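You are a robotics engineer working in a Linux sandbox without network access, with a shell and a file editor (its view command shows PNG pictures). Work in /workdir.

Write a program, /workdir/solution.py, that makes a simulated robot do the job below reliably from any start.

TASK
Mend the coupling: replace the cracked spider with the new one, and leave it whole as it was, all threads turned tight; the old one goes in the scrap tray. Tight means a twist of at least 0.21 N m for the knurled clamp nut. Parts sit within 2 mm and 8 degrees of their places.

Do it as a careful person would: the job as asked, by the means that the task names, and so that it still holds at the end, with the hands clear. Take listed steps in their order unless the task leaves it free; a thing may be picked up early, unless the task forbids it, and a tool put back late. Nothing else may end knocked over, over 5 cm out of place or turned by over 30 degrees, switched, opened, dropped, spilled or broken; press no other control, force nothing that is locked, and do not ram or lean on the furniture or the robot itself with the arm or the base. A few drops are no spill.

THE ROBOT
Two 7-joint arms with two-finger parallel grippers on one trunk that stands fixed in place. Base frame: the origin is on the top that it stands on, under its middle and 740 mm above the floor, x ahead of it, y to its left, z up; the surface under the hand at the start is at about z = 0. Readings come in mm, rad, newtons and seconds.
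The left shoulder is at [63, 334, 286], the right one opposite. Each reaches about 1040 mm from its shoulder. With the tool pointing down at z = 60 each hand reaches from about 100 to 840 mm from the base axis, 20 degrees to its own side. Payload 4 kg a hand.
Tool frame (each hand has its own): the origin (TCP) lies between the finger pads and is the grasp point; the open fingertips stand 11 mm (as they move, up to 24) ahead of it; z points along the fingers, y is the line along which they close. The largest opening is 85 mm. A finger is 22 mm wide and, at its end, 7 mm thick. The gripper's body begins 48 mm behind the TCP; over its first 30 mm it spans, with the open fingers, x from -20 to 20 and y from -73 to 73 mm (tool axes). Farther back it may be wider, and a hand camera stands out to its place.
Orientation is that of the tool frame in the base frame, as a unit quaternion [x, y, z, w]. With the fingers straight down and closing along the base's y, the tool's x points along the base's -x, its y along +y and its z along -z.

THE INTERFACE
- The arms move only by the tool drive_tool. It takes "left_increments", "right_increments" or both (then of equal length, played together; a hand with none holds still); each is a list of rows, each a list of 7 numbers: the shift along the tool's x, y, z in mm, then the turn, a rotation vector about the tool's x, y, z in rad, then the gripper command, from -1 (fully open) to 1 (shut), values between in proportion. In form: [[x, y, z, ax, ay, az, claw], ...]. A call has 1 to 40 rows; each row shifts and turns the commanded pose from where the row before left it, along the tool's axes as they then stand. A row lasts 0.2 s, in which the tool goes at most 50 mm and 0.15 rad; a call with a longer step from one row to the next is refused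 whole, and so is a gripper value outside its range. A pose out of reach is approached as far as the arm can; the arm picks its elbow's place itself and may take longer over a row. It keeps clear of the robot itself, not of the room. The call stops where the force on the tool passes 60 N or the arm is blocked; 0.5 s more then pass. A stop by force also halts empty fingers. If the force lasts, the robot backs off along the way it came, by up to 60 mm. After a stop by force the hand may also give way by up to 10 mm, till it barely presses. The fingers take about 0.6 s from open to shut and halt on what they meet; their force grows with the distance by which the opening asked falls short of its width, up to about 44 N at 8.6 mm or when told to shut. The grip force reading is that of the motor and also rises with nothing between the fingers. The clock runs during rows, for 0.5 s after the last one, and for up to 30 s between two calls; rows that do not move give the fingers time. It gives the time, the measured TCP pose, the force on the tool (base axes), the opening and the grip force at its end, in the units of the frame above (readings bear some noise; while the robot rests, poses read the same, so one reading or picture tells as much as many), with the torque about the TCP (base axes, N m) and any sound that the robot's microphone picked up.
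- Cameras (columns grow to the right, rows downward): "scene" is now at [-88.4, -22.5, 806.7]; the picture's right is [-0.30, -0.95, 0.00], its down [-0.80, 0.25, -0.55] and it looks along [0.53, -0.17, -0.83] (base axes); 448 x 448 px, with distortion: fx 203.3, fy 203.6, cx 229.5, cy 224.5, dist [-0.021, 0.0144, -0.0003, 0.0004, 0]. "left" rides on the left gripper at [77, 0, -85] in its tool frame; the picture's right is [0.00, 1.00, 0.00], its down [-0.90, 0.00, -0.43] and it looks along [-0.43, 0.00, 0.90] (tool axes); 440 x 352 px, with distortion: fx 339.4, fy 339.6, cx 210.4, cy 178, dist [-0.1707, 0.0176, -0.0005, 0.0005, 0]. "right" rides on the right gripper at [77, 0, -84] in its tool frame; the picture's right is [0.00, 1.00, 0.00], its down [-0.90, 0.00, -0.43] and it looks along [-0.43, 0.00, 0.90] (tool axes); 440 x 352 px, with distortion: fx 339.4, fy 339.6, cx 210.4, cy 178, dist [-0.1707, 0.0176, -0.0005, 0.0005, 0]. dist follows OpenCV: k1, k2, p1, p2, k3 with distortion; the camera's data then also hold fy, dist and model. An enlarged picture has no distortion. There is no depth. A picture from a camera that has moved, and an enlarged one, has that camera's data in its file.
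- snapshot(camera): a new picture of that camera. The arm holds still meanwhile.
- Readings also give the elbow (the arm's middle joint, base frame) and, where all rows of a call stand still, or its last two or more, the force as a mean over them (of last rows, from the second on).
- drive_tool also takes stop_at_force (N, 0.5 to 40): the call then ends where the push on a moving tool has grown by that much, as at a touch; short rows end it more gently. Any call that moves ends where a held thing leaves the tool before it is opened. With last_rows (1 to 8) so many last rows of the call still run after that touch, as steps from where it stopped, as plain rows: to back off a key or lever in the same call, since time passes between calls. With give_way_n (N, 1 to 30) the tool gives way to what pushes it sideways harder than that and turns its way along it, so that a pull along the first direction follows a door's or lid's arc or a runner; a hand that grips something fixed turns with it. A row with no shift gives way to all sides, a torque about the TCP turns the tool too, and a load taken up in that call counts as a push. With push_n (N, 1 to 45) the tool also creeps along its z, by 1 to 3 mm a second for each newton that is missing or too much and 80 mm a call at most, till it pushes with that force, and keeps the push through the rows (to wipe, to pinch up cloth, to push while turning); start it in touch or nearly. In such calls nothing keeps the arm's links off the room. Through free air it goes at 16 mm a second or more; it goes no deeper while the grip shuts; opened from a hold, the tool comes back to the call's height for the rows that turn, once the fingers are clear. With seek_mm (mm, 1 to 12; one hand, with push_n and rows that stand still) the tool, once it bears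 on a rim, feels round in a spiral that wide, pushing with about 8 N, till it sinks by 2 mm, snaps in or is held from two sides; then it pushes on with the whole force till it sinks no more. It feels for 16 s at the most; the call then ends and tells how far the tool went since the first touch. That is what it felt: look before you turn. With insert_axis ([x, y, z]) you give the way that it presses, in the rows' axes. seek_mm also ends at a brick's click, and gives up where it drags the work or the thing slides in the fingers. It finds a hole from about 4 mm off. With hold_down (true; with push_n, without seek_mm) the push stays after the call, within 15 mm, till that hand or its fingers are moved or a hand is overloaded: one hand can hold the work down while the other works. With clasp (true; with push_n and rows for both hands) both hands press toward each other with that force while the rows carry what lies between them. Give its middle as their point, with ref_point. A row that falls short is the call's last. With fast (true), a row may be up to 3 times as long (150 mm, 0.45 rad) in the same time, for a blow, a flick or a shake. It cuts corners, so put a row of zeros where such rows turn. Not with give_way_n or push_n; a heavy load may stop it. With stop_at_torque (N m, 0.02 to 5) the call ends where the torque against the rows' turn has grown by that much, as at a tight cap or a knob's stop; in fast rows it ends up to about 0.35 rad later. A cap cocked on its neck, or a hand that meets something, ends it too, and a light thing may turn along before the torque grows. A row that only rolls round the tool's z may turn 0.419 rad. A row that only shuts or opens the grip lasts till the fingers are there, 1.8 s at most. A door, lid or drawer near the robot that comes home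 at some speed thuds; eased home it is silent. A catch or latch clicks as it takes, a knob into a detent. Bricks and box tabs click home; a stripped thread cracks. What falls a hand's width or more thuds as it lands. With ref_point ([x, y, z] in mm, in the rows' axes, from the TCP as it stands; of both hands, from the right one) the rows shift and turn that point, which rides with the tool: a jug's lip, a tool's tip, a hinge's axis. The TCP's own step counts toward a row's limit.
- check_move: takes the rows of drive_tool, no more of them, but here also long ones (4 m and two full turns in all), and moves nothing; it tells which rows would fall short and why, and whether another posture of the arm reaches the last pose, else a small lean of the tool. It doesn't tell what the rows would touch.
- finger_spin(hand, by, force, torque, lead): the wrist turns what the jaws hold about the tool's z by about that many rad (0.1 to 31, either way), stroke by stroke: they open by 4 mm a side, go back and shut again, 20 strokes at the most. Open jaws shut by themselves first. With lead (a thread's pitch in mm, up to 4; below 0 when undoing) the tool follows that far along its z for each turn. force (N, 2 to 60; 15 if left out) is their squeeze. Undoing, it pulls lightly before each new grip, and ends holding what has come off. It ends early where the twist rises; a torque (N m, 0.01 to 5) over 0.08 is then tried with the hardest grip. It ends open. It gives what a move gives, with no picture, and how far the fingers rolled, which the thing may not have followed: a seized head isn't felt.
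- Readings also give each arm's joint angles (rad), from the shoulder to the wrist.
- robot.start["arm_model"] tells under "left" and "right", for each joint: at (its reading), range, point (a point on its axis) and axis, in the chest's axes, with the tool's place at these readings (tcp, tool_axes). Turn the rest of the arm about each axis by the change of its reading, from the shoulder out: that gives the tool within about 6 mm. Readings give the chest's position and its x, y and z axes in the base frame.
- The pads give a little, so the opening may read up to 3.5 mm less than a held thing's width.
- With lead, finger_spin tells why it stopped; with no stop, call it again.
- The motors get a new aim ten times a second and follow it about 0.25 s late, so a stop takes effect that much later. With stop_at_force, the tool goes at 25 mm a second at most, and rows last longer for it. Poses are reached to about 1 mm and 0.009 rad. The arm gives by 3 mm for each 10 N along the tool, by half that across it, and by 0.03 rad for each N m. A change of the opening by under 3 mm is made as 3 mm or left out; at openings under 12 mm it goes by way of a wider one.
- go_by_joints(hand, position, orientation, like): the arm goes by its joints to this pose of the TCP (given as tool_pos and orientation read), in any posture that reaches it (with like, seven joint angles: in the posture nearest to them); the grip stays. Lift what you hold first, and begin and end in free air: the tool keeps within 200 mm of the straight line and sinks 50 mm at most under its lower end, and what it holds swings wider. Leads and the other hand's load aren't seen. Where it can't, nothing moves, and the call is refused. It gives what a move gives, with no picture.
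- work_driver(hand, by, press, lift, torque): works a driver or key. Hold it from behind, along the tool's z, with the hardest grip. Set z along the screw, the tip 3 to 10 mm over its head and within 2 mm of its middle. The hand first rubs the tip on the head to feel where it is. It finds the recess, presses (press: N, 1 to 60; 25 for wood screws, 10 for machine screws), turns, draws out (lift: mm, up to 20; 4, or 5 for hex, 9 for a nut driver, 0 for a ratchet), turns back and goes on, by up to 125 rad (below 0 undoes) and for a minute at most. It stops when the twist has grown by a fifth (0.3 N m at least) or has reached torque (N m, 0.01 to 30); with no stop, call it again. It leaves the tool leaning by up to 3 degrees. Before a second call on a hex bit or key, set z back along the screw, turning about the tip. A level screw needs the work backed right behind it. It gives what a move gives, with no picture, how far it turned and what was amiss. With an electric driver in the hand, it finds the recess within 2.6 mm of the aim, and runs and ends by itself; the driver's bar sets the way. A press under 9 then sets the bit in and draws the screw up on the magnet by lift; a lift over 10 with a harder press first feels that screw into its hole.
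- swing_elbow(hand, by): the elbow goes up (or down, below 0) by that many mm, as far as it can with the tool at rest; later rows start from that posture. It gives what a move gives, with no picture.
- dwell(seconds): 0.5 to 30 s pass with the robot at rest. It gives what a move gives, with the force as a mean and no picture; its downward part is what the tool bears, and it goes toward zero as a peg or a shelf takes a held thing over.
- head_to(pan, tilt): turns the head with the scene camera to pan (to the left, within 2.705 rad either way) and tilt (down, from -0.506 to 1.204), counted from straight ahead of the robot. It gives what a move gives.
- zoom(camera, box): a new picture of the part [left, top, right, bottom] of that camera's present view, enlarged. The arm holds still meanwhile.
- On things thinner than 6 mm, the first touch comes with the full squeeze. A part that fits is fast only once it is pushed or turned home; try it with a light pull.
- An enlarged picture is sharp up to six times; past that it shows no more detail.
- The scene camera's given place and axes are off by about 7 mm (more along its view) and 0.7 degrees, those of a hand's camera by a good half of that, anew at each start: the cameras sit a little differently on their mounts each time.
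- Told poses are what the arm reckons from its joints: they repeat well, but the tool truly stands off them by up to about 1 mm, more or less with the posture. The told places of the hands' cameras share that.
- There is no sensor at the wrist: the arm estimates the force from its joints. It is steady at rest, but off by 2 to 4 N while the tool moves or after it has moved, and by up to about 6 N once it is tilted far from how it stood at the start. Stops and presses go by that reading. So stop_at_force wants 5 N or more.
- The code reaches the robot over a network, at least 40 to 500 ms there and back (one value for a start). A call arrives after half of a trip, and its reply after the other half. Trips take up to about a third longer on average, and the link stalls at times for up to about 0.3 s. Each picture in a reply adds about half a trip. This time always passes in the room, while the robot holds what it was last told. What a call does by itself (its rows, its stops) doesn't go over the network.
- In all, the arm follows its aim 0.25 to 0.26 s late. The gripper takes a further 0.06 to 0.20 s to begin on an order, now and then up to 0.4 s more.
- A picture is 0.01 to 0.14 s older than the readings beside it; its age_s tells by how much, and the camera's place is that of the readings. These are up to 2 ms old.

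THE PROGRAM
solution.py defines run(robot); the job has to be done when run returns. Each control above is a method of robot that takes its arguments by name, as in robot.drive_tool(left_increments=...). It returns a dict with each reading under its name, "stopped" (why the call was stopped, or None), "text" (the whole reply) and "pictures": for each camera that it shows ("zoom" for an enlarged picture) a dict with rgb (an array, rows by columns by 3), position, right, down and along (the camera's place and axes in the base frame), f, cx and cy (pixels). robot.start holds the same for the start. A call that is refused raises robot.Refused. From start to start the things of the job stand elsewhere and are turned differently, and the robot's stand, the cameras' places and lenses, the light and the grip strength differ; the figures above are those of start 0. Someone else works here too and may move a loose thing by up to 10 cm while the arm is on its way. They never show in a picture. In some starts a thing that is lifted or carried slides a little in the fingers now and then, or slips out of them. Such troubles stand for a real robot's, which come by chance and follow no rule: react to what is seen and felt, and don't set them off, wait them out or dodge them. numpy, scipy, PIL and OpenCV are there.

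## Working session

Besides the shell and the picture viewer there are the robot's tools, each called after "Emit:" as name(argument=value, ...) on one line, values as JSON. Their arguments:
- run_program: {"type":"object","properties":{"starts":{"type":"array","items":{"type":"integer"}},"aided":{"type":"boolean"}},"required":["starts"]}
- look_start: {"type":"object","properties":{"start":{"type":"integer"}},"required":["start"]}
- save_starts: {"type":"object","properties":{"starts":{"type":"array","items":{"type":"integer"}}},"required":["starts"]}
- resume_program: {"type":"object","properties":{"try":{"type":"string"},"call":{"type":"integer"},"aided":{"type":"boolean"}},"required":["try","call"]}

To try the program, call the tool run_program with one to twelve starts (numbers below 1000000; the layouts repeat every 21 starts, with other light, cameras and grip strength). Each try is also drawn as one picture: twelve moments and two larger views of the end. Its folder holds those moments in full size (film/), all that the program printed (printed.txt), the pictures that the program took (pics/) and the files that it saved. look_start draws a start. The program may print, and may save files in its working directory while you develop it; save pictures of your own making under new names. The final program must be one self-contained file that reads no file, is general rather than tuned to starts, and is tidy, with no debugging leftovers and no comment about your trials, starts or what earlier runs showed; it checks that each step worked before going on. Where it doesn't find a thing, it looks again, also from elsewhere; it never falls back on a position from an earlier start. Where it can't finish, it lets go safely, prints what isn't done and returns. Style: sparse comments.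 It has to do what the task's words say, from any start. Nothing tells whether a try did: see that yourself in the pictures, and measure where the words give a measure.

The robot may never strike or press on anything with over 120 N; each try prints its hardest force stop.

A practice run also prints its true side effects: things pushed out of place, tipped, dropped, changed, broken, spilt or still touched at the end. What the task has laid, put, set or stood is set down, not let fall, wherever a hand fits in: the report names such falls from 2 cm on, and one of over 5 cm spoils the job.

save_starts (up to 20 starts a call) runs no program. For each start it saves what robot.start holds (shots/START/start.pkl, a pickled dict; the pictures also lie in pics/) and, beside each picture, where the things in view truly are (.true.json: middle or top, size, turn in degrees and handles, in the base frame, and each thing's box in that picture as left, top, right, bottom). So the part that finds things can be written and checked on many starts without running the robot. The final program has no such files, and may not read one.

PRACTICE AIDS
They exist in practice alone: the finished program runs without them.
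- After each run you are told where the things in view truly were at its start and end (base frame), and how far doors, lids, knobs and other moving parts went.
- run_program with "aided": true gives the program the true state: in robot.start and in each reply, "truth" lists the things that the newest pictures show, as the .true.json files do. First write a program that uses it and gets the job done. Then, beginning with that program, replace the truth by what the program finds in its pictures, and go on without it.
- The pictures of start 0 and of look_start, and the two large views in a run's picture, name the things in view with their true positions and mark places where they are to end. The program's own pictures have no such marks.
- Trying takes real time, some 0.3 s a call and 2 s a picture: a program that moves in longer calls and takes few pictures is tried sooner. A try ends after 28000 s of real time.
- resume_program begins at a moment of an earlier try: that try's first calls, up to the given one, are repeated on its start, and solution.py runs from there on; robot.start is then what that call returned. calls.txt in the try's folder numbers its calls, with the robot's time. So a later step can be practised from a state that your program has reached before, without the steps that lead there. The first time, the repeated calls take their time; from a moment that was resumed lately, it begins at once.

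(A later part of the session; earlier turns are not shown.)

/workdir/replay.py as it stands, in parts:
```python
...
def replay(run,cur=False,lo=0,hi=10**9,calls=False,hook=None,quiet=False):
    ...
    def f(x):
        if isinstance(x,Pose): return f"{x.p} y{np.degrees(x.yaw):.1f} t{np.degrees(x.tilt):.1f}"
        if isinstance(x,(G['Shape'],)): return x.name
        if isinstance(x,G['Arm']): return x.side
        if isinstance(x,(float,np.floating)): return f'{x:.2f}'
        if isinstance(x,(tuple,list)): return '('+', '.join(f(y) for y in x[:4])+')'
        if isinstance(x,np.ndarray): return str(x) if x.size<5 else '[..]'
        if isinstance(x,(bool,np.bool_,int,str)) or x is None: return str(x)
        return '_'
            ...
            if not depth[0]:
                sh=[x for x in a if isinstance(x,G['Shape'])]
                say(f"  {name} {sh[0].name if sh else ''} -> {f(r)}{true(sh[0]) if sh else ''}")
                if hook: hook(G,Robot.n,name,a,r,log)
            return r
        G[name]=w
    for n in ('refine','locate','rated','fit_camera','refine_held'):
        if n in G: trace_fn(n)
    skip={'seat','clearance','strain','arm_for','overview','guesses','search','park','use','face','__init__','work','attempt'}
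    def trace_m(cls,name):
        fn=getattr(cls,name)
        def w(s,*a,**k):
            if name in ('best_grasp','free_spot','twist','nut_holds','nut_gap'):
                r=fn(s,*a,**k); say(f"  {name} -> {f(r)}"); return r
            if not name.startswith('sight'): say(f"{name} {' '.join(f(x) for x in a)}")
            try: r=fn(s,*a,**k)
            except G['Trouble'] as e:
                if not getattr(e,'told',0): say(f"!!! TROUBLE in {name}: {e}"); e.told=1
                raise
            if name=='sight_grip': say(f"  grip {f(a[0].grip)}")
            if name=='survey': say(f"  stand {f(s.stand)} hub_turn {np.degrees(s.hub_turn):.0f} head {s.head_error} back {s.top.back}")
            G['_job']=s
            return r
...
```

Emit:
run_program(starts=[6,15,10,2], aided=true)

```text
start 6: the program ran to its end; ended at 586 s after 292 calls; force stops 0; side effects: none; picture: runs/010_start6/film.png
truly, at the start (base frame, mm): coupling stand middle [175.0, -146.0, 52.0], turned -117.0 degrees; new spider middle [341.0, -239.0, 8.0], turned 11.0 degrees; upper coupling hub middle [175.0, -146.0, 74.0], turned -57.0 degrees; knurled clamp nut middle [175.0, -146.0, 100.0], turned -117.0 degrees; scrap top [440.0, -365.0, 4.0], turned -90.0 degrees; limiter stand middle [320.0, 60.0, 40.0], turned -90.0 degrees; coupling leaflet middle [614.0, -328.0, 133.0], turned -91.0 degrees; scrap tray middle [440.0, -365.0, 13.0], turned -90.0 degrees; limiter leaflet middle [609.0, 185.0, 133.0], turned -90.0 degrees; parts board middle [275.0, -365.0, 10.0], turned -90.0 degrees; pressure plate middle [425.0, 220.0, 27.0], turned -55.0 degrees; plate sprocket middle [335.0, 220.0, 27.0], turned -90.0 degrees
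truly, at the end (base frame, mm): coupling stand middle [175.0, -146.0, 52.0], turned -117.0 degrees; new spider middle [175.0, -146.0, 62.0], turned 4.0 degrees; upper coupling hub middle [175.0, -146.0, 74.0], turned -56.0 degrees; knurled clamp nut middle [175.0, -146.0, 100.0], turned 2.0 degrees; cracked spider middle [446.0, -364.0, 12.0], turned -120.0 degrees; scrap top [440.0, -365.0, 4.0], turned -90.0 degrees; scrap tray middle [440.0, -365.0, 13.0], turned -90.0 degrees; friction lining middle [335.0, 310.0, 26.0], turned -90.0 degrees; knurled adjusting nut middle [425.0, 310.0, 20.0], turned -90.0 degrees; parts board middle [275.0, -365.0, 10.0], turned -90.0 degrees; wooden mallet middle [530.0, 485.0, 30.0], turned -2.0 degrees; coupling leaflet middle [614.0, -328.0, 133.0], turned -91.0 degrees; bronze centre bush middle [245.0, 310.0, 27.0], turned -90.0 degrees; parts board middle [335.0, 265.0, 14.0], turned -90.0 degrees; pressure plate middle [425.0, 220.0, 27.0], turned -55.0 degrees; plate sprocket middle [335.0, 220.0, 27.0], turned -90.0 degrees
The coupling is mended.
calls 292 clock 585.5

start 15: the program ran to its end; ended at 640 s after 346 calls; force stops 0; side effects: none; picture: runs/010_start15/film.png
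truly, at the start (base frame, mm): coupling stand middle [300.0, -156.0, 52.0], turned -98.0 degrees; new spider middle [158.0, -310.0, 16.0], turned -167.0 degrees; upper coupling hub middle [300.0, -156.0, 74.0], turned -38.0 degrees; knurled clamp nut middle [300.0, -156.0, 100.0], turned -98.0 degrees; scrap top [440.0, -365.0, 4.0], turned -90.0 degrees; scrap tray middle [440.0, -365.0, 13.0], turned -90.0 degrees; coupling leaflet middle [613.0, -273.0, 133.0], turned -89.0 degrees; parts board middle [253.0, -396.0, 10.0], turned -89.0 degrees; limiter leaflet middle [609.0, 185.0, 133.0], turned -90.0 degrees; limiter stand middle [320.0, 60.0, 40.0], turned -90.0 degrees; pressure plate middle [425.0, 220.0, 27.0], turned -55.0 degrees; plate sprocket middle [335.0, 220.0, 27.0], turned -90.0 degrees
truly, at the end (base frame, mm): coupling stand middle [300.0, -156.0, 52.0], turned -98.0 degrees; new spider middle [300.0, -156.0, 62.0], turned 22.0 degrees; upper coupling hub middle [300.0, -157.0, 74.0], turned -38.0 degrees; knurled clamp nut middle [300.0, -156.0, 100.0], turned 35.0 degrees; cracked spider middle [442.0, -365.0, 12.0], turned 180.0 degrees; scrap top [440.0, -365.0, 4.0], turned -90.0 degrees; scrap tray middle [440.0, -365.0, 13.0], turned -90.0 degrees; friction lining middle [335.0, 310.0, 26.0], turned -90.0 degrees; parts board middle [253.0, -396.0, 10.0], turned -89.0 degrees; knurled adjusting nut middle [425.0, 310.0, 20.0], turned -90.0 degrees; wooden mallet middle [530.0, 485.0, 30.0], turned -2.0 degrees; bronze centre bush middle [245.0, 310.0, 27.0], turned -90.0 degrees; parts board middle [335.0, 265.0, 14.0], turned -90.0 degrees; coupling leaflet middle [613.0, -273.0, 133.0], turned -89.0 degrees; pressure plate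 middle [425.0, 220.0, 27.0], turned -55.0 degrees; plate sprocket middle [335.0, 220.0, 27.0], turned -90.0 degrees
The coupling is mended.
calls 346 clock 640.1

start 10: the program ran to its end; ended at 568 s after 316 calls; force stops 0; side effects: none; picture: runs/010_start10/film.png
truly, at the start (base frame, mm): coupling stand middle [347.0, 98.0, 52.0], turned -115.0 degrees; new spider middle [352.0, -166.0, 20.0], turned -39.0 degrees; upper coupling hub middle [347.0, 98.0, 74.0], turned -55.0 degrees; knurled clamp nut middle [347.0, 98.0, 100.0], turned -115.0 degrees; cracked spider middle [347.0, 98.0, 62.0], turned -115.0 degrees; scrap top [172.0, 86.0, 4.0], turned -105.0 degrees; coupling leaflet middle [552.0, -51.0, 133.0], turned -93.0 degrees; parts board middle [346.0, -137.0, 10.0], turned -90.0 degrees; limiter stand middle [270.0, 310.0, 40.0], turned -90.0 degrees; limiter leaflet middle [559.0, 435.0, 133.0], turned -90.0 degrees; pressure plate middle [375.0, 470.0, 27.0], turned -55.0 degrees; scrap tray middle [172.0, 86.0, 13.0], turned -105.0 degrees; plate sprocket middle [285.0, 470.0, 27.0], turned -90.0 degrees
truly, at the end (base frame, mm): coupling stand middle [347.0, 98.0, 52.0], turned -115.0 degrees; new spider middle [347.0, 98.0, 62.0], turned 6.0 degrees; upper coupling hub middle [347.0, 98.0, 74.0], turned -54.0 degrees; knurled clamp nut middle [347.0, 98.0, 100.0], turned 1.0 degrees; cracked spider middle [172.0, 88.0, 12.0], turned -15.0 degrees; scrap top [172.0, 86.0, 4.0], turned -105.0 degrees; pressure plate middle [375.0, 470.0, 27.0], turned -55.0 degrees; limiter leaflet middle [559.0, 435.0, 133.0], turned -90.0 degrees; knurled adjusting nut middle [375.0, 560.0, 20.0], turned -90.0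 degrees; plate sprocket middle [285.0, 470.0, 27.0], turned -90.0 degrees; friction lining middle [285.0, 560.0, 26.0], turned -90.0 degrees; parts board middle [285.0, 515.0, 14.0], turned -90.0 degrees; limiter stand middle [270.0, 310.0, 40.0], turned -90.0 degrees; wooden mallet middle [480.0, 735.0, 30.0], turned -2.0 degrees
The coupling is mended.
calls 316 clock 568.1

start 2: the program ran to its end; ended at 553 s after 307 calls; force stops 0; side effects: none; picture: runs/010_start2/film.png
truly, at the start (base frame, mm): coupling stand middle [281.0, -189.0, 52.0], turned -77.0 degrees; new spider middle [264.0, -335.0, 20.0], turned 157.0 degrees; upper coupling hub middle [281.0, -189.0, 74.0], turned -17.0 degrees; knurled clamp nut middle [281.0, -189.0, 100.0], turned -77.0 degrees; cracked spider middle [281.0, -189.0, 62.0], turned -77.0 degrees; scrap top [390.0, -415.0, 4.0], turned -90.0 degrees; limiter leaflet middle [559.0, 135.0, 133.0], turned -90.0 degrees; coupling leaflet middle [563.0, -327.0, 133.0], turned -90.0 degrees; scrap tray middle [390.0, -415.0, 13.0], turned -90.0 degrees; limiter stand middle [270.0, 10.0, 40.0], turned -90.0 degrees; parts board middle [225.0, -402.0, 10.0], turned -91.0 degrees; pressure plate middle [375.0, 170.0, 27.0], turned -55.0 degrees; plate sprocket middle [285.0, 170.0, 27.0], turned -90.0 degrees
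truly, at the end (base frame, mm): coupling stand middle [281.0, -189.0, 52.0], turned -77.0 degrees; new spider middle [280.0, -189.0, 62.0], turned 102.0 degrees; upper coupling hub middle [281.0, -189.0, 74.0], turned -18.0 degrees; knurled clamp nut middle [281.0, -189.0, 100.0], turned 71.0 degrees; cracked spider middle [394.0, -415.0, 12.0], turned -120.0 degrees; scrap top [390.0, -415.0, 4.0], turned -90.0 degrees; scrap tray middle [390.0, -415.0, 13.0], turned -90.0 degrees; coupling leaflet middle [563.0, -327.0, 133.0], turned -90.0 degrees; wooden mallet middle [480.0, 435.0, 30.0], turned -2.0 degrees; parts board middle [225.0, -402.0, 10.0], turned -91.0 degrees; knurled adjusting nut middle [375.0, 260.0, 20.0], turned -90.0 degrees; friction lining middle [285.0, 260.0, 26.0], turned -90.0 degrees; bronze centre bush middle [195.0, 260.0, 27.0], turned -90.0 degrees; parts board middle [285.0, 215.0, 14.0], turned -90.0 degrees
Trouble: the nut slipped out of the fingers.
The coupling is mended.
calls 307 clock 553.1
```

```bash
cd /workdir; ls -la --time-style=full-iso runs/010_*/printed.txt runs/010_*/solution.py | cut -c30-; sed -i "s/skip={'seat',/skip={'on_mandrel','is_lookalike','grip_nut','stroke','find_lost','seat',/; s/'nut_holds','nut_gap'/'is_tight'/; s/f(y) for y in x\[:4\]/f(y) for y in x[:(14 if isinstance(x[0],float) else 3 if isinstance(x,tuple) else 1)]/; s/'__init__','work'/'nut_holds','__init__','work'/" replay.py; python3 replay.py 010_start2 | sed 's/\["right j.*//; s/(right hand): the//; s/force on the tool changed by as much as//' | cut -c1-170
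```

```text
6 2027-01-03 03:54:50.296291597 +0000 runs/010_start10/printed.txt
2 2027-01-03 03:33:29.714012823 +0000 runs/010_start10/solution.py
6 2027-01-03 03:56:02.520288353 +0000 runs/010_start15/printed.txt
2 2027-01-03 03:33:29.436670058 +0000 runs/010_start15/solution.py
1 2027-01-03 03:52:59.732296562 +0000 runs/010_start2/printed.txt
2 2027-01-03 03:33:29.811037083 +0000 runs/010_start2/solution.py
6 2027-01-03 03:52:57.140296679 +0000 runs/010_start6/printed.txt
2 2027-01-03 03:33:29.592222928 +0000 runs/010_start6/solution.py
  0     0 survey 
  2     0 find_stand right
  4     0   locate stand -> ([ 282.6 -189.6    0. ] y102.0 t0.0, 0.81) TRUE [281.0, -189.0, 52.0] y-77.0 t0
  4     0 calibrate right
  6     0   rated nut -> ([ 281.  -193.2   88.8] y0.0 t0.0, 0.20) TRUE [281.0, -189.0, 100.0] y-77.0 t0
  6     0   rated nut -> ([ 281.6 -189.4   91.3] y0.0 t0.0, 0.29) TRUE [281.0, -189.0, 100.0] y-77.0 t0
  6     0   rated nut -> ([ 281.7 -212.8   98.3] y0.0 t0.0, 0.15) TRUE [281.0, -189.0, 100.0] y-77.0 t0
  8     0   rated nut -> ([ 281.1 -188.7   90.6] y0.0 t0.0, 0.98) TRUE [281.0, -189.0, 100.0] y-77.0 t0
  8     0   rated nut -> ([ 285.  -189.8   88.5] y0.0 t0.0, 0.33) TRUE [281.0, -189.0, 100.0] y-77.0 t0
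  8     0   rated nut -> ([ 281.1 -188.7   90.6] y0.0 t0.0, 0.98) TRUE [281.0, -189.0, 100.0] y-77.0 t0
 10     0   rated nut -> ([ 280.6 -189.2   91.2] y0.0 t0.0, 0.92) TRUE [281.0, -189.0, 100.0] y-77.0 t0
 10     0   rated nut -> ([ 281.6 -186.8   85.7] y0.0 t0.0, 0.37) TRUE [281.0, -189.0, 100.0] y-77.0 t0
 10     0   rated nut -> ([ 283.1 -188.1   91.8] y0.0 t0.0, 0.28) TRUE [281.0, -189.0, 100.0] y-77.0 t0
 12     0   rated nut -> ([ 281.1 -190.    90.8] y0.0 t0.0, 0.94) TRUE [281.0, -189.0, 100.0] y-77.0 t0
 12     0   rated nut -> ([ 278.6 -188.4   86.7] y0.0 t0.0, 0.39) TRUE [281.0, -189.0, 100.0] y-77.0 t0
 12     0   rated nut -> ([ 276.8 -189.8   94.5] y0.0 t0.0, 0.25) TRUE [281.0, -189.0, 100.0] y-77.0 t0
 14     0   rated nut -> ([ 280.  -189.8   91.3] y0.0 t0.0, 0.97) TRUE [281.0, -189.0, 100.0] y-77.0 t0
 14     0   rated nut -> ([ 279.5 -188.1   86.2] y0.0 t0.0, 0.47) TRUE [281.0, -189.0, 100.0] y-77.0 t0
 14     0   rated nut -> ([ 277.4 -186.2   98.4] y0.0 t0.0, 0.34) TRUE [281.0, -189.0, 100.0] y-77.0 t0
 14     0   fit_camera nut -> ([-0.4  0.3 -1. ] y0.2 t0.4, [ 281.2 -189.4   92. ] y0.0 t0.0, 0.92) TRUE [281.0, -189.0, 100.0] y-77.0 t0
 15     0   rated stand -> ([ 281.6 -189.     0. ] y-78.5 t0.0, 0.78) TRUE [281.0, -189.0, 52.0] y-77.0 t0
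 15     0 note_hub (_) -1.37
 15     0   stand [ 281.2 -189.4    0. ] y-78.5 t0.0 hub_turn 60 head [ 8.1 -9.7  0. ] back 464.0
 15     0 take_off nut
 15     0 unscrew 
 15     0 visit_stand right 0.60
 17     0   refine nut -> ([ 281.2 -189.6   92. ] y-48.5 t0.0, 0.99) TRUE [281.0, -189.0, 100.0] y-77.0 t0
 80   162 lift right
 82   165 set_aside right
 82   165   free_spot -> [ 392. -117.]
 82   165 set_down right ([ 392. -117.    0.] y0.0 t0.0) _
 84     0   refine nut -> ([ 391.3 -116.3   40. ] y-14.7 t1.8, 0.95) TRUE [391.0, -116.0, 49.0] y67.0 t1
 84     0   grip [ -0.3   0.1 -25.8] y-0.0 t1.5
 87   173     r n9 d[ 0.4 -0.2 15. ] r0.00 -> [ 392.1 -117.8   25.7] F[ 0.4 -0.7  0.5] T-0.05 w31.2 stopped in row 7    
 89   175 take_off hub
 89   175 pick hub right
 89   175   best_grasp -> (right, [ 281.2 -189.6  103.6] y-108.5 t0.0)
 92     0   refine hub -> ([ 281.1 -189.4   57. ] y-18.8 t0.0, 0.84) TRUE [281.0, -189.0, 75.0] y-17.0 t0
 92     0   best_grasp -> (right, [ 281.1 -189.4  103.6] y-108.8 t0.0)
 95   186 lift right
 97   190 set_aside right
 97   190   free_spot -> [152. -69.]
 97   190 set_down right ([152. -69.   0.] y0.0 t0.0) _
 99     0   refine hub -> ([152.2 -69.   40.8] y15.1 t0.5, 0.84) TRUE [152.0, -69.0, 58.0] y16.0 t0
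 99     0   grip [  0.3   0.  -45.7] y90.4 t0.6
102   198     r n9 d[-0.1  0.  15. ] r0.00 -> [152.3 -68.8  46.3] F[-0.1 -0.5 -0.7] T0.0 w42.0 stopped in row 7    
104   200 scrap_old_spider 
104   200 fetch cracked spider right
104   200 pick cracked spider right
104   200   best_grasp -> (right, [ 281.1 -189.4   76.6] y-138.5 t0.0)
107     0   refine cracked spider -> ([ 281.5 -189.4   54. ] y-48.5 t0.0, 0.81) TRUE [281.0, -189.0, 62.0] y-77.0 t0
107     0   rated lower hub -> ([ 281.3 -189.5    0. ] y-78.4 t0.0, 0.86) TRUE [281.0, -189.0, 52.0] y-77.0 t0
107     0   best_grasp -> (right, [ 281.5 -189.4   76.6] y-138.5 t0.0)
110   210 lift right
112   214 find_tray right
114     0   locate scrap tray -> ([ 393.8 -415.5    0. ] y89.2 t0.0, 0.75) TRUE [390.0, -415.0, 13.0] y-90.0 t0
114     0 set_down right ([ 393.8 -415.5    4. ] y89.2 t0.0) _
116     0   refine cracked spider -> ([ 393.3 -415.    42.8] y-90.3 t0.8, 0.95) TRUE [394.0, -414.0, 51.0] y-119.0 t0
116     0   grip [  0.8  -0.1 -23.6] y90.6 t0.8
119   226     r n9 d[-0.1  0.2 15. ] r0.00 -> [ 394.6 -415.9   27.3] F[-0.6 -0.9  1.4] T-0.02 w56.0 stopped in row 6    
122     0   refine cracked spider -> ([ 394.3 -416.2    4. ] y-91.4 t0.0, 0.96) TRUE [394.0, -415.0, 12.0] y-120.0 t0
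122     0 put_on new spider
122     0 fetch new spider right
122     0 pick new spider right
122     0 find new spider
125     0   locate new spider -> ([ 264.6 -335.    14. ] y6.3 t0.0, 0.89) TRUE [264.0, -335.0, 20.0] y157.0 t0
127     0   refine new spider -> ([ 264.6 -335.9   14. ] y6.1 t0.0, 0.98) TRUE [264.0, -335.0, 20.0] y157.0 t0
127     0   best_grasp -> (right, [ 266.4 -334.6   38.4] y-143.9 t11.5)
130     0   refine new spider -> ([ 263.9 -336.4   11.7] y6.3 t0.8, 0.99) TRUE [264.0, -335.0, 20.0] y157.0 t0
130     0   best_grasp -> (right, [ 265.8 -336.9   36.1] y156.2 t11.0)
132     0   refine new spider -> ([ 263.6 -336.2   11.7] y6.4 t0.8, 0.99) TRUE [264.0, -335.0, 20.0] y157.0 t0
132     0   best_grasp -> (right, [ 265.4 -336.8   36.1] y156.3 t11.0)
135   252 lift right
137   255 set_aside right right
137   255   free_spot -> [392. -36.]
137   255 set_down right ([392. -36.   0.] y0.0 t0.0) _
139     0   refine new spider -> ([391.8 -35.7  38.6] y-30.3 t0.7, 0.98) TRUE [392.0, -36.0, 47.0] y121.0 t1
139     0   grip [ -2.4   0.2 -25.1] y-150.6 t11.0
142   264     r n9 d[ 2.9 -0.1 14.7] r0.00 -> [394.2 -37.9  24.8] F[ 0.8 -1.5  1.4] T0.06 w56.0 stopped in row 8    
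144   266 pick new spider right
144   266   best_grasp -> (right, [392.  -36.   22.6] y120.0 t0.0)
147     0   refine new spider -> ([393.1 -36.1   0. ] y-29.8 t0.0, 0.99) TRUE [392.0, -36.0, 8.0] y121.0 t0
147     0   best_grasp -> (right, [393.1 -36.1  22.6] y120.2 t0.0)
150   276 lift right
152   278 slide_on right [..] 54.00
154     0   refine new spider -> ([ 274.6 -155.   117.4] y-48.3 t0.2, 0.98) TRUE [274.0, -155.0, 126.0] y103.0 t0
154     0   grip [  0.9   0.2 -23. ] y-150.1 t0.0
155     0   refine lower hub -> ([ 280.3 -189.4    0. ] y-78.4 t0.0, 0.79) TRUE [281.0, -189.0, 52.0] y-77.0 t0
158   290     r n30 d[-0.3  0.2 57.7] r0.00 -> [ 280.5 -190.1   77. ] F[ 0.9 -0.1 -0.4] T0.04 w56.0 stopped in row 30   
159   291 check_seat right new spider
161     0   refine new spider -> ([ 280.2 -189.7   54. ] y-48.3 t0.0, 0.88) TRUE [280.0, -189.0, 62.0] y103.0 t0
161     0 put_on hub
161     0 fetch hub right
161     0 pick hub right
161     0   best_grasp -> (right, [152.  -69.   46.6] y-75.0 t0.0)
164     0   refine hub -> ([152.4 -68.2   0. ] y15.6 t0.0, 0.77) TRUE [151.0, -68.0, 18.0] y16.0 t0
164     0   best_grasp -> (right, [152.4 -68.2  46.6] y-74.4 t0.0)
167   307 lift right
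169   310 slide_on right (0.00) 57.00
171     0   refine hub -> ([ 269.9 -222.7  118.6] y-18.2 t1.1, 0.88) TRUE [269.0, -223.0, 135.0] y-18.0 t1
171     0   grip [ -0.4   0.3 -46.2] y90.1 t0.7
172     0   refine new spider -> ([ 281.2 -189.7   54. ] y-48.2 t0.0, 0.83) TRUE [280.0, -189.0, 62.0] y103.0 t0
172     0   rated lower hub -> ([ 281.8 -189.5    0. ] y-78.3 t0.0, 0.92) TRUE [281.0, -189.0, 52.0] y-77.0 t0
175   321     r n29 d[-0.6  0.7 54.8] r-0.00 -> [ 281.3 -189.3  103.8] F[0.4 0.5 0.1] T0.03 w42.0 stopped in row 28   
176   322 check_seat right hub
178     0   refine hub -> ([ 281.5 -189.3   57. ] y-19.0 t0.0, 0.87) TRUE [281.0, -189.0, 75.0] y-18.0 t0
178     0 screw_on 
178     0 start_thread right
178     0 fetch nut right
178     0 pick nut right
178     0   best_grasp -> (right, [ 392.  -117.    26.5] y-105.0 t0.0)
181     0   refine nut -> ([ 392.8 -117.9    0. ] y-15.0 t0.0, 0.91) TRUE [392.0, -117.0, 9.0] y67.0 t0
181     0   best_grasp -> (right, [ 392.8 -117.9   26.5] y-105.0 t0.0)
184   335 lift right
186   338     r n5 d[   0.3   -0.  -108.1] r0.00 -> [ 392.3 -117.7  154.4] F[ 1.7 -1.   0. ] T0.03 w0.0 stopped in row 5  held thing left the tool; the commanded  
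186   338 !!! TROUBLE in lift: the nut slipped out of the fingers
Trouble: the nut slipped out of the fingers.
186   338 recover _
188   340 screw_on 
188   340 find nut
191     0   locate nut -> ([ 447.6 -149.7    0. ] y0.0 t0.0, 0.76)
193     0   refine nut -> ([ 449.8 -150.4   -2.3] y0.0 t2.9, 0.83)
193     0 start_thread right
193     0 fetch nut right
193     0 pick nut right
193     0   best_grasp -> (right, [ 443.8 -151.5   27.1] y179.6 t22.0)
196     0   refine nut -> ([ 449.5 -150.6   -2.3] y0.0 t2.9, 0.73)
196     0   best_grasp -> (right, [ 443.6 -151.7   27.1] y179.6 t22.0)
199   360 lift right
201   362 set_aside right right
201   362   free_spot -> [ 392. -117.]
201   362 set_down right ([ 392. -117.    0.] y0.0 t0.0) _
203     0   refine nut -> ([ 392.6 -117.    38.4] y-0.0 t4.2, 0.79) TRUE [390.0, -116.0, 50.0] y76.0 t177
203     0   grip [  4.6   0.6 -30.4] y-179.6 t16.8
206   370     r n9 d[-4.3  0.6 14.4] r0.00 -> [ 387.6 -117.4   27.5] F[ 1.6 -0.6 -1.6] T0.06 w31.2 stopped in row 9    
208   373 pick nut right
208   373   best_grasp -> (right, [ 392.  -117.    26.5] y150.0 t0.0)
211     0   refine nut -> ([ 390.7 -118.5   -4.7] y4.4 t0.7, 0.82) TRUE [390.0, -118.0, 9.0] y76.0 t180
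211     0   best_grasp -> (right, [ 390.7 -118.8   25.1] y154.4 t0.7)
214   384 lift right
216   387 slide_on right [..] 99.50
218     0   refine nut -> ([ 248.4 -178.8  115.9] y11.4 t0.7, 0.79) TRUE [248.0, -179.0, 130.0] y83.0 t179
218     0   grip [  0.   -0.1 -30.8] y-150.0 t0.5
219     0   refine hub -> ([ 282.  -190.3   56.2] y-21.1 t1.8, 0.81) TRUE [281.0, -189.0, 75.0] y-18.0 t0
272   514     r n17 d[0. 0. 0.] r5.05 -> [ 280.3 -189.9  118. ] F[ 1.6 -1.   0.5] T-0.17 w31.2 stopped in row 9  torque grew by the amount asked; the com 
290   531   twist -> (0.45, 0.36, 0.41, 0.32, 0.13, 0.27, 0.04, 0.31, 0.45, 0.41, 0.38, 0.34, 0.14, 0.24)
299   538   twist -> (-0.01, -0.06, -0.02, -0.01, -0.08, -0.05, 0.05, 0.07)
299   538   is_tight -> True
299   538 check_nut right
The coupling is mended.
303     0 let_go 
```

```bash
cd /workdir && ls && wc -l src/*.py && cat src/a_head.py src/b_shapes.py
```

```text
build.py
dev.py
harness.py
lib0.py
lib1.py
mont.py
pics
replay.py
runs
shots
solution.py
src
start0
tst.py
   77 src/a_head.py
  157 src/b_shapes.py
  358 src/c_vision.py
  159 src/d_motion.py
  245 src/e_bench.py
  197 src/f_handling.py
  209 src/g_job.py
   35 src/survey.py
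 1437 total
"""Replace the cracked spider of a jaw coupling. Lengths in mm, angles in rad."""
import cv2
import numpy as np
from scipy.optimize import least_squares
from scipy.spatial.transform import Rotation

PI = np.pi
UP = np.array([0.0, 0.0, 1.0])


class Trouble(Exception):
    """A step did not work."""


class Dropped(Trouble):
    def __init__(self, part, place):
        super().__init__(f"the {part.name} slipped out of the fingers")
        self.part, self.place = part, place


def wrap(angle, period=2 * PI):
    return (angle + period / 2) % period - period / 2


def unit(angle):
    return np.array([np.cos(angle), np.sin(angle)])


def apart(a, b):
    return float(np.hypot(a[0] - b[0], a[1] - b[1]))


def rot(vector):
    return Rotation.from_rotvec(vector).as_matrix()


def rotvec(matrix):
    return Rotation.from_matrix(matrix).as_rotvec()


class Pose:
    def __init__(self, p, R):
        self.p, self.R = np.array(p, float), np.array(R, float)

    @staticmethod
    def flat(xy, z, yaw=0.0):
        return Pose([xy[0], xy[1], z], rot(UP * yaw))

    def __mul__(self, other):
        return Pose(self.p + self.R @ other.p, self.R @ other.R)

    def inverse(self):
        return Pose(-self.R.T @ self.p, self.R.T)

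    def map(self, points):
        return points @ self.R.T + self.p

    def nudged(self, change):
        return Pose(self.p + change[:3], rot(change[3:]) @ self.R)

    def raised(self, height):
        return Pose(self.p + UP * height, self.R)

    def turned(self, angle):
        return Pose(self.p, rot(UP * angle) @ self.R)

    def change_to(self, other):
        return np.r_[other.p - self.p, rotvec(other.R @ self.R.T)]

    @property
    def yaw(self):
        return np.arctan2(self.R[1, 0] - self.R[0, 1], self.R[0, 0] + self.R[1, 1])

    @property
    def tilt(self):
        return np.arccos(np.clip(self.R[2, 2], -1, 1))


# ---------------------------------------------------------------- the parts


def hsv(rgb):
    planes = cv2.cvtColor(np.float32(rgb).reshape(1, -1, 3) / 255, cv2.COLOR_RGB2HSV)
    return planes.reshape(-1, 3).T.reshape(3, *rgb.shape[:-1])


def is_red(rgb):
    hue, sat, val = hsv(rgb)
    return ((hue < 14) | (hue > 345)) & (sat > 0.3) & (val > 0.15)


def is_brown(rgb):
    hue, sat, val = hsv(rgb)
    return (hue > 14) & (hue < 39) & (sat > 0.33) & (val > 0.1)


def is_brass(rgb):
    hue, sat, val = hsv(rgb)
    return (hue > 32) & (hue < 68) & (sat > 0.5) & (val > 0.2) | (val > 0.96)


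def is_yellow(rgb):
    hue, sat, val = hsv(rgb)
    return (hue > 34) & (hue < 62) & (sat > 0.6) & (val > 0.25)


def is_green(rgb):
    hue, sat, val = hsv(rgb)
    return (hue > 95) & (hue < 175) & (sat > 0.2) & (val > 0.12)


def is_steel(rgb):
    _, sat, val = hsv(rgb)
    return (sat < 0.3) & (val > 0.3)


def ring(radius, z, count, middle=0.0, arc=2 * PI):
    a = middle + arc * ((np.arange(count) + 0.5) / count - 0.5)
    return np.c_[radius * np.cos(a), radius * np.sin(a), np.full(count, z), -np.sin(a), np.cos(a), np.zeros(count)]


def line(a, b, count):
    a, b = np.array(a, float), np.array(b, float)
    share = (np.arange(count)[:, None] + 0.7) / (count + 0.4)
    return np.c_[a + (b - a) * share, np.tile((b - a) / np.linalg.norm(b - a), (count, 1))]


def repeated(edges, count):
    edges = np.vstack(edges)
    turns = [rot(UP * 2 * PI * k / count) for k in range(count)]
    return np.vstack([np.c_[edges[:, :3] @ t.T, edges[:, 3:] @ t.T] for t in turns])


def folded(points, count):
    """Radius, and x and |y| within one of count like sectors."""
    r = np.hypot(points[..., 0], points[..., 1])
    a = wrap(np.arctan2(points[..., 1], points[..., 0]), 2 * PI / count)
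    return r, r * np.cos(a), np.abs(r * np.sin(a))


class Shape:
    """Edges of a part in its own frame (origin under its middle), and the solid that can hide them."""

    def __init__(self, name, edges, solid, face, colour, sure=0.5, period=0.0, top_period=0.0):
        edges = np.vstack(edges)
        self.name, self.solid, self.colour = name, solid, colour
        self.sure, self.period, self.top_period = sure, period, top_period
        self.points, self.tangents, self.face = edges[:, :3], edges[:, 3:], np.vstack(face)[:, :3]
        self.height = self.face[:, 2].max()
        self.radius = np.hypot(*self.points[:, :2].T).max()


class Part(Shape):
    """A shape that is handled: its width in the jaws, how high over its foot the tips end, its seat's height."""

    def __init__(self, *shape, width, tips, seat, **traits):
        super().__init__(*shape, **traits)
        self.width, self.tips, self.seat = width, tips, seat


def nut_solid(points):
    return (np.hypot(points[..., 0], points[..., 1]) < 15.6) & (np.abs(points[..., 2] - 8.5) < 8.4)


def hub_solid(points):
    r, x, y = folded(points, 3)
    z = points[..., 2]
    jaws = (z > 0) & (z < 14) & (r < 26.8) & (x > 16) & (y < 6)
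    return jaws | (z > 13.4) & (z < 22.2) & (r < 26.8) | (z > 13.4) & (z < 34.3) & (r < 20.8)


def spider_solid(points):
    r, x, y = folded(points, 6)
    body = (r < 12.8) | (x < 27.8) & (y < 4.5 + (x - 12) * 0.14)
    return body & (r > 8.1) & (np.abs(points[..., 2] - 8) < 7.9)


def spider_outline(z):
    return repeated([line([28, -5, z], [28, 5, z], 4), line([12.4, 4.6, z], [26.8, 6.6, z], 5),
                     line([12.4, -4.6, z], [26.8, -6.6, z], 5)], 6)


def lower_solid(points):
    r, x, y = folded(points, 3)
    z = points[..., 2]
    jaws = (z < JAW_TOP - 0.1) & (r < 26.8) & (x > 15.7) & (y < 2 + (x - 15.5) * 0.39)
    return (z > 46) & (jaws | (z < 53.4) & (r < 26.8) | (z < 90) & (r < 6.3) | (z < 102) & (r < 4))


def finger_reach(width):
    """How far the fingertips stand ahead of the TCP at an opening."""
    return np.sqrt(57.5 ** 2 - (width / 2 - 5.5) ** 2) - 33.3


def finger_solid(width):
    def solid(points):
        up, out = points[..., 2] + finger_reach(width), np.abs(points[..., 1]) - width / 2
        wide = np.abs(points[..., 0]) < 12 + 8 * (up > 32)
        return (up > -1) & (out > -0.8) & (out < 9 + 0.8 * np.maximum(up - 12, 0)) & wide
    return solid


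def spider(name, colour):
    face = [ring(10.5, 16, 12), ring(17, 16, 6, PI / 6), ring(24, 16, 6, PI / 6)]
    return Part(name, [spider_outline(16), ring(8, 16, 24), spider_outline(0)], spider_solid, face, colour,
                period=PI / 3, top_period=PI / 3, width=56.0, tips=3.0, seat=54.0)


PITCH, PLATE_TOP, JAW_TOP, STUD_TOP = 1.25, 17.2, 67.0, 103.0
NUT_FREE = 99.5
SCREW_AT = PI / 2
SPIDER_AT = PI / 6

NUT = Part("nut", [ring(15.7, 17, 60), ring(4.3, 17, 30)], nut_solid, [ring(7, 17, 12), ring(12, 17, 20)], is_brass,
           width=31.2, tips=3.2, seat=92.0)
HUB = Part("hub", [ring(20.9, 34.4, 60), ring(6.6, 34.8, 36), ring(26.9, 22.2, 60),
                   repeated([line([26.3, y, 0], [26.3, y, 13], 7) for y in (-6.1, 6.1)] + [ring(27, 0, 6, 0, 0.42)], 3)],
           hub_solid, [ring(10, 35, 12), ring(17, 35, 20)], is_steel,
           sure=0.35, period=2 * PI / 3, width=42.0, tips=24.5, seat=57.0)
NEW = spider("new spider", is_red)
OLD = spider("cracked spider", is_brown)
JAW = [line([15.5, s * 2.1, JAW_TOP], [25.7, s * 6.2, JAW_TOP], 7) for s in (-1, 1)] + [
    line([15.5, -2.1, JAW_TOP], [15.5, 2.1, JAW_TOP], 3), ring(26.5, JAW_TOP, 7, 0, 0.42)]
LOWER = Shape("lower hub", [repeated(JAW, 3), ring(26.9, 53.4, 60), ring(3, STUD_TOP, 24)], lower_solid,
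              [repeated([line([18, 0, JAW_TOP], [25, 0, JAW_TOP], 3)], 3)], is_steel,
              sure=0.3, period=2 * PI / 3, top_period=2 * PI / 3)
PLATE = Shape("stand", [repeated([line([75, -52, PLATE_TOP], [75, 52, PLATE_TOP], 26),
                                  line([-72, 55, PLATE_TOP], [72, 55, PLATE_TOP], 36)], 2)],
              lambda p: (np.hypot(p[..., 0], p[..., 1]) < 28) & (p[..., 2] > 44) & (p[..., 2] < 100),
              [repeated([line([65, -45, PLATE_TOP], [65, 45, PLATE_TOP], 8)], 2)], is_green,
              sure=0.3, period=PI, top_period=PI)
TRAY = Shape("scrap tray", [repeated([line([70, -46, 24], [70, 46, 24], 24), line([-61, 55, 24], [61, 55, 24], 32)], 2)],
             lambda p: p[..., 2] < 0, [repeated([line([63, -44, 24], [63, 44, 24], 8)], 2)], is_yellow,
             sure=0.35, period=PI, top_period=PI)
```

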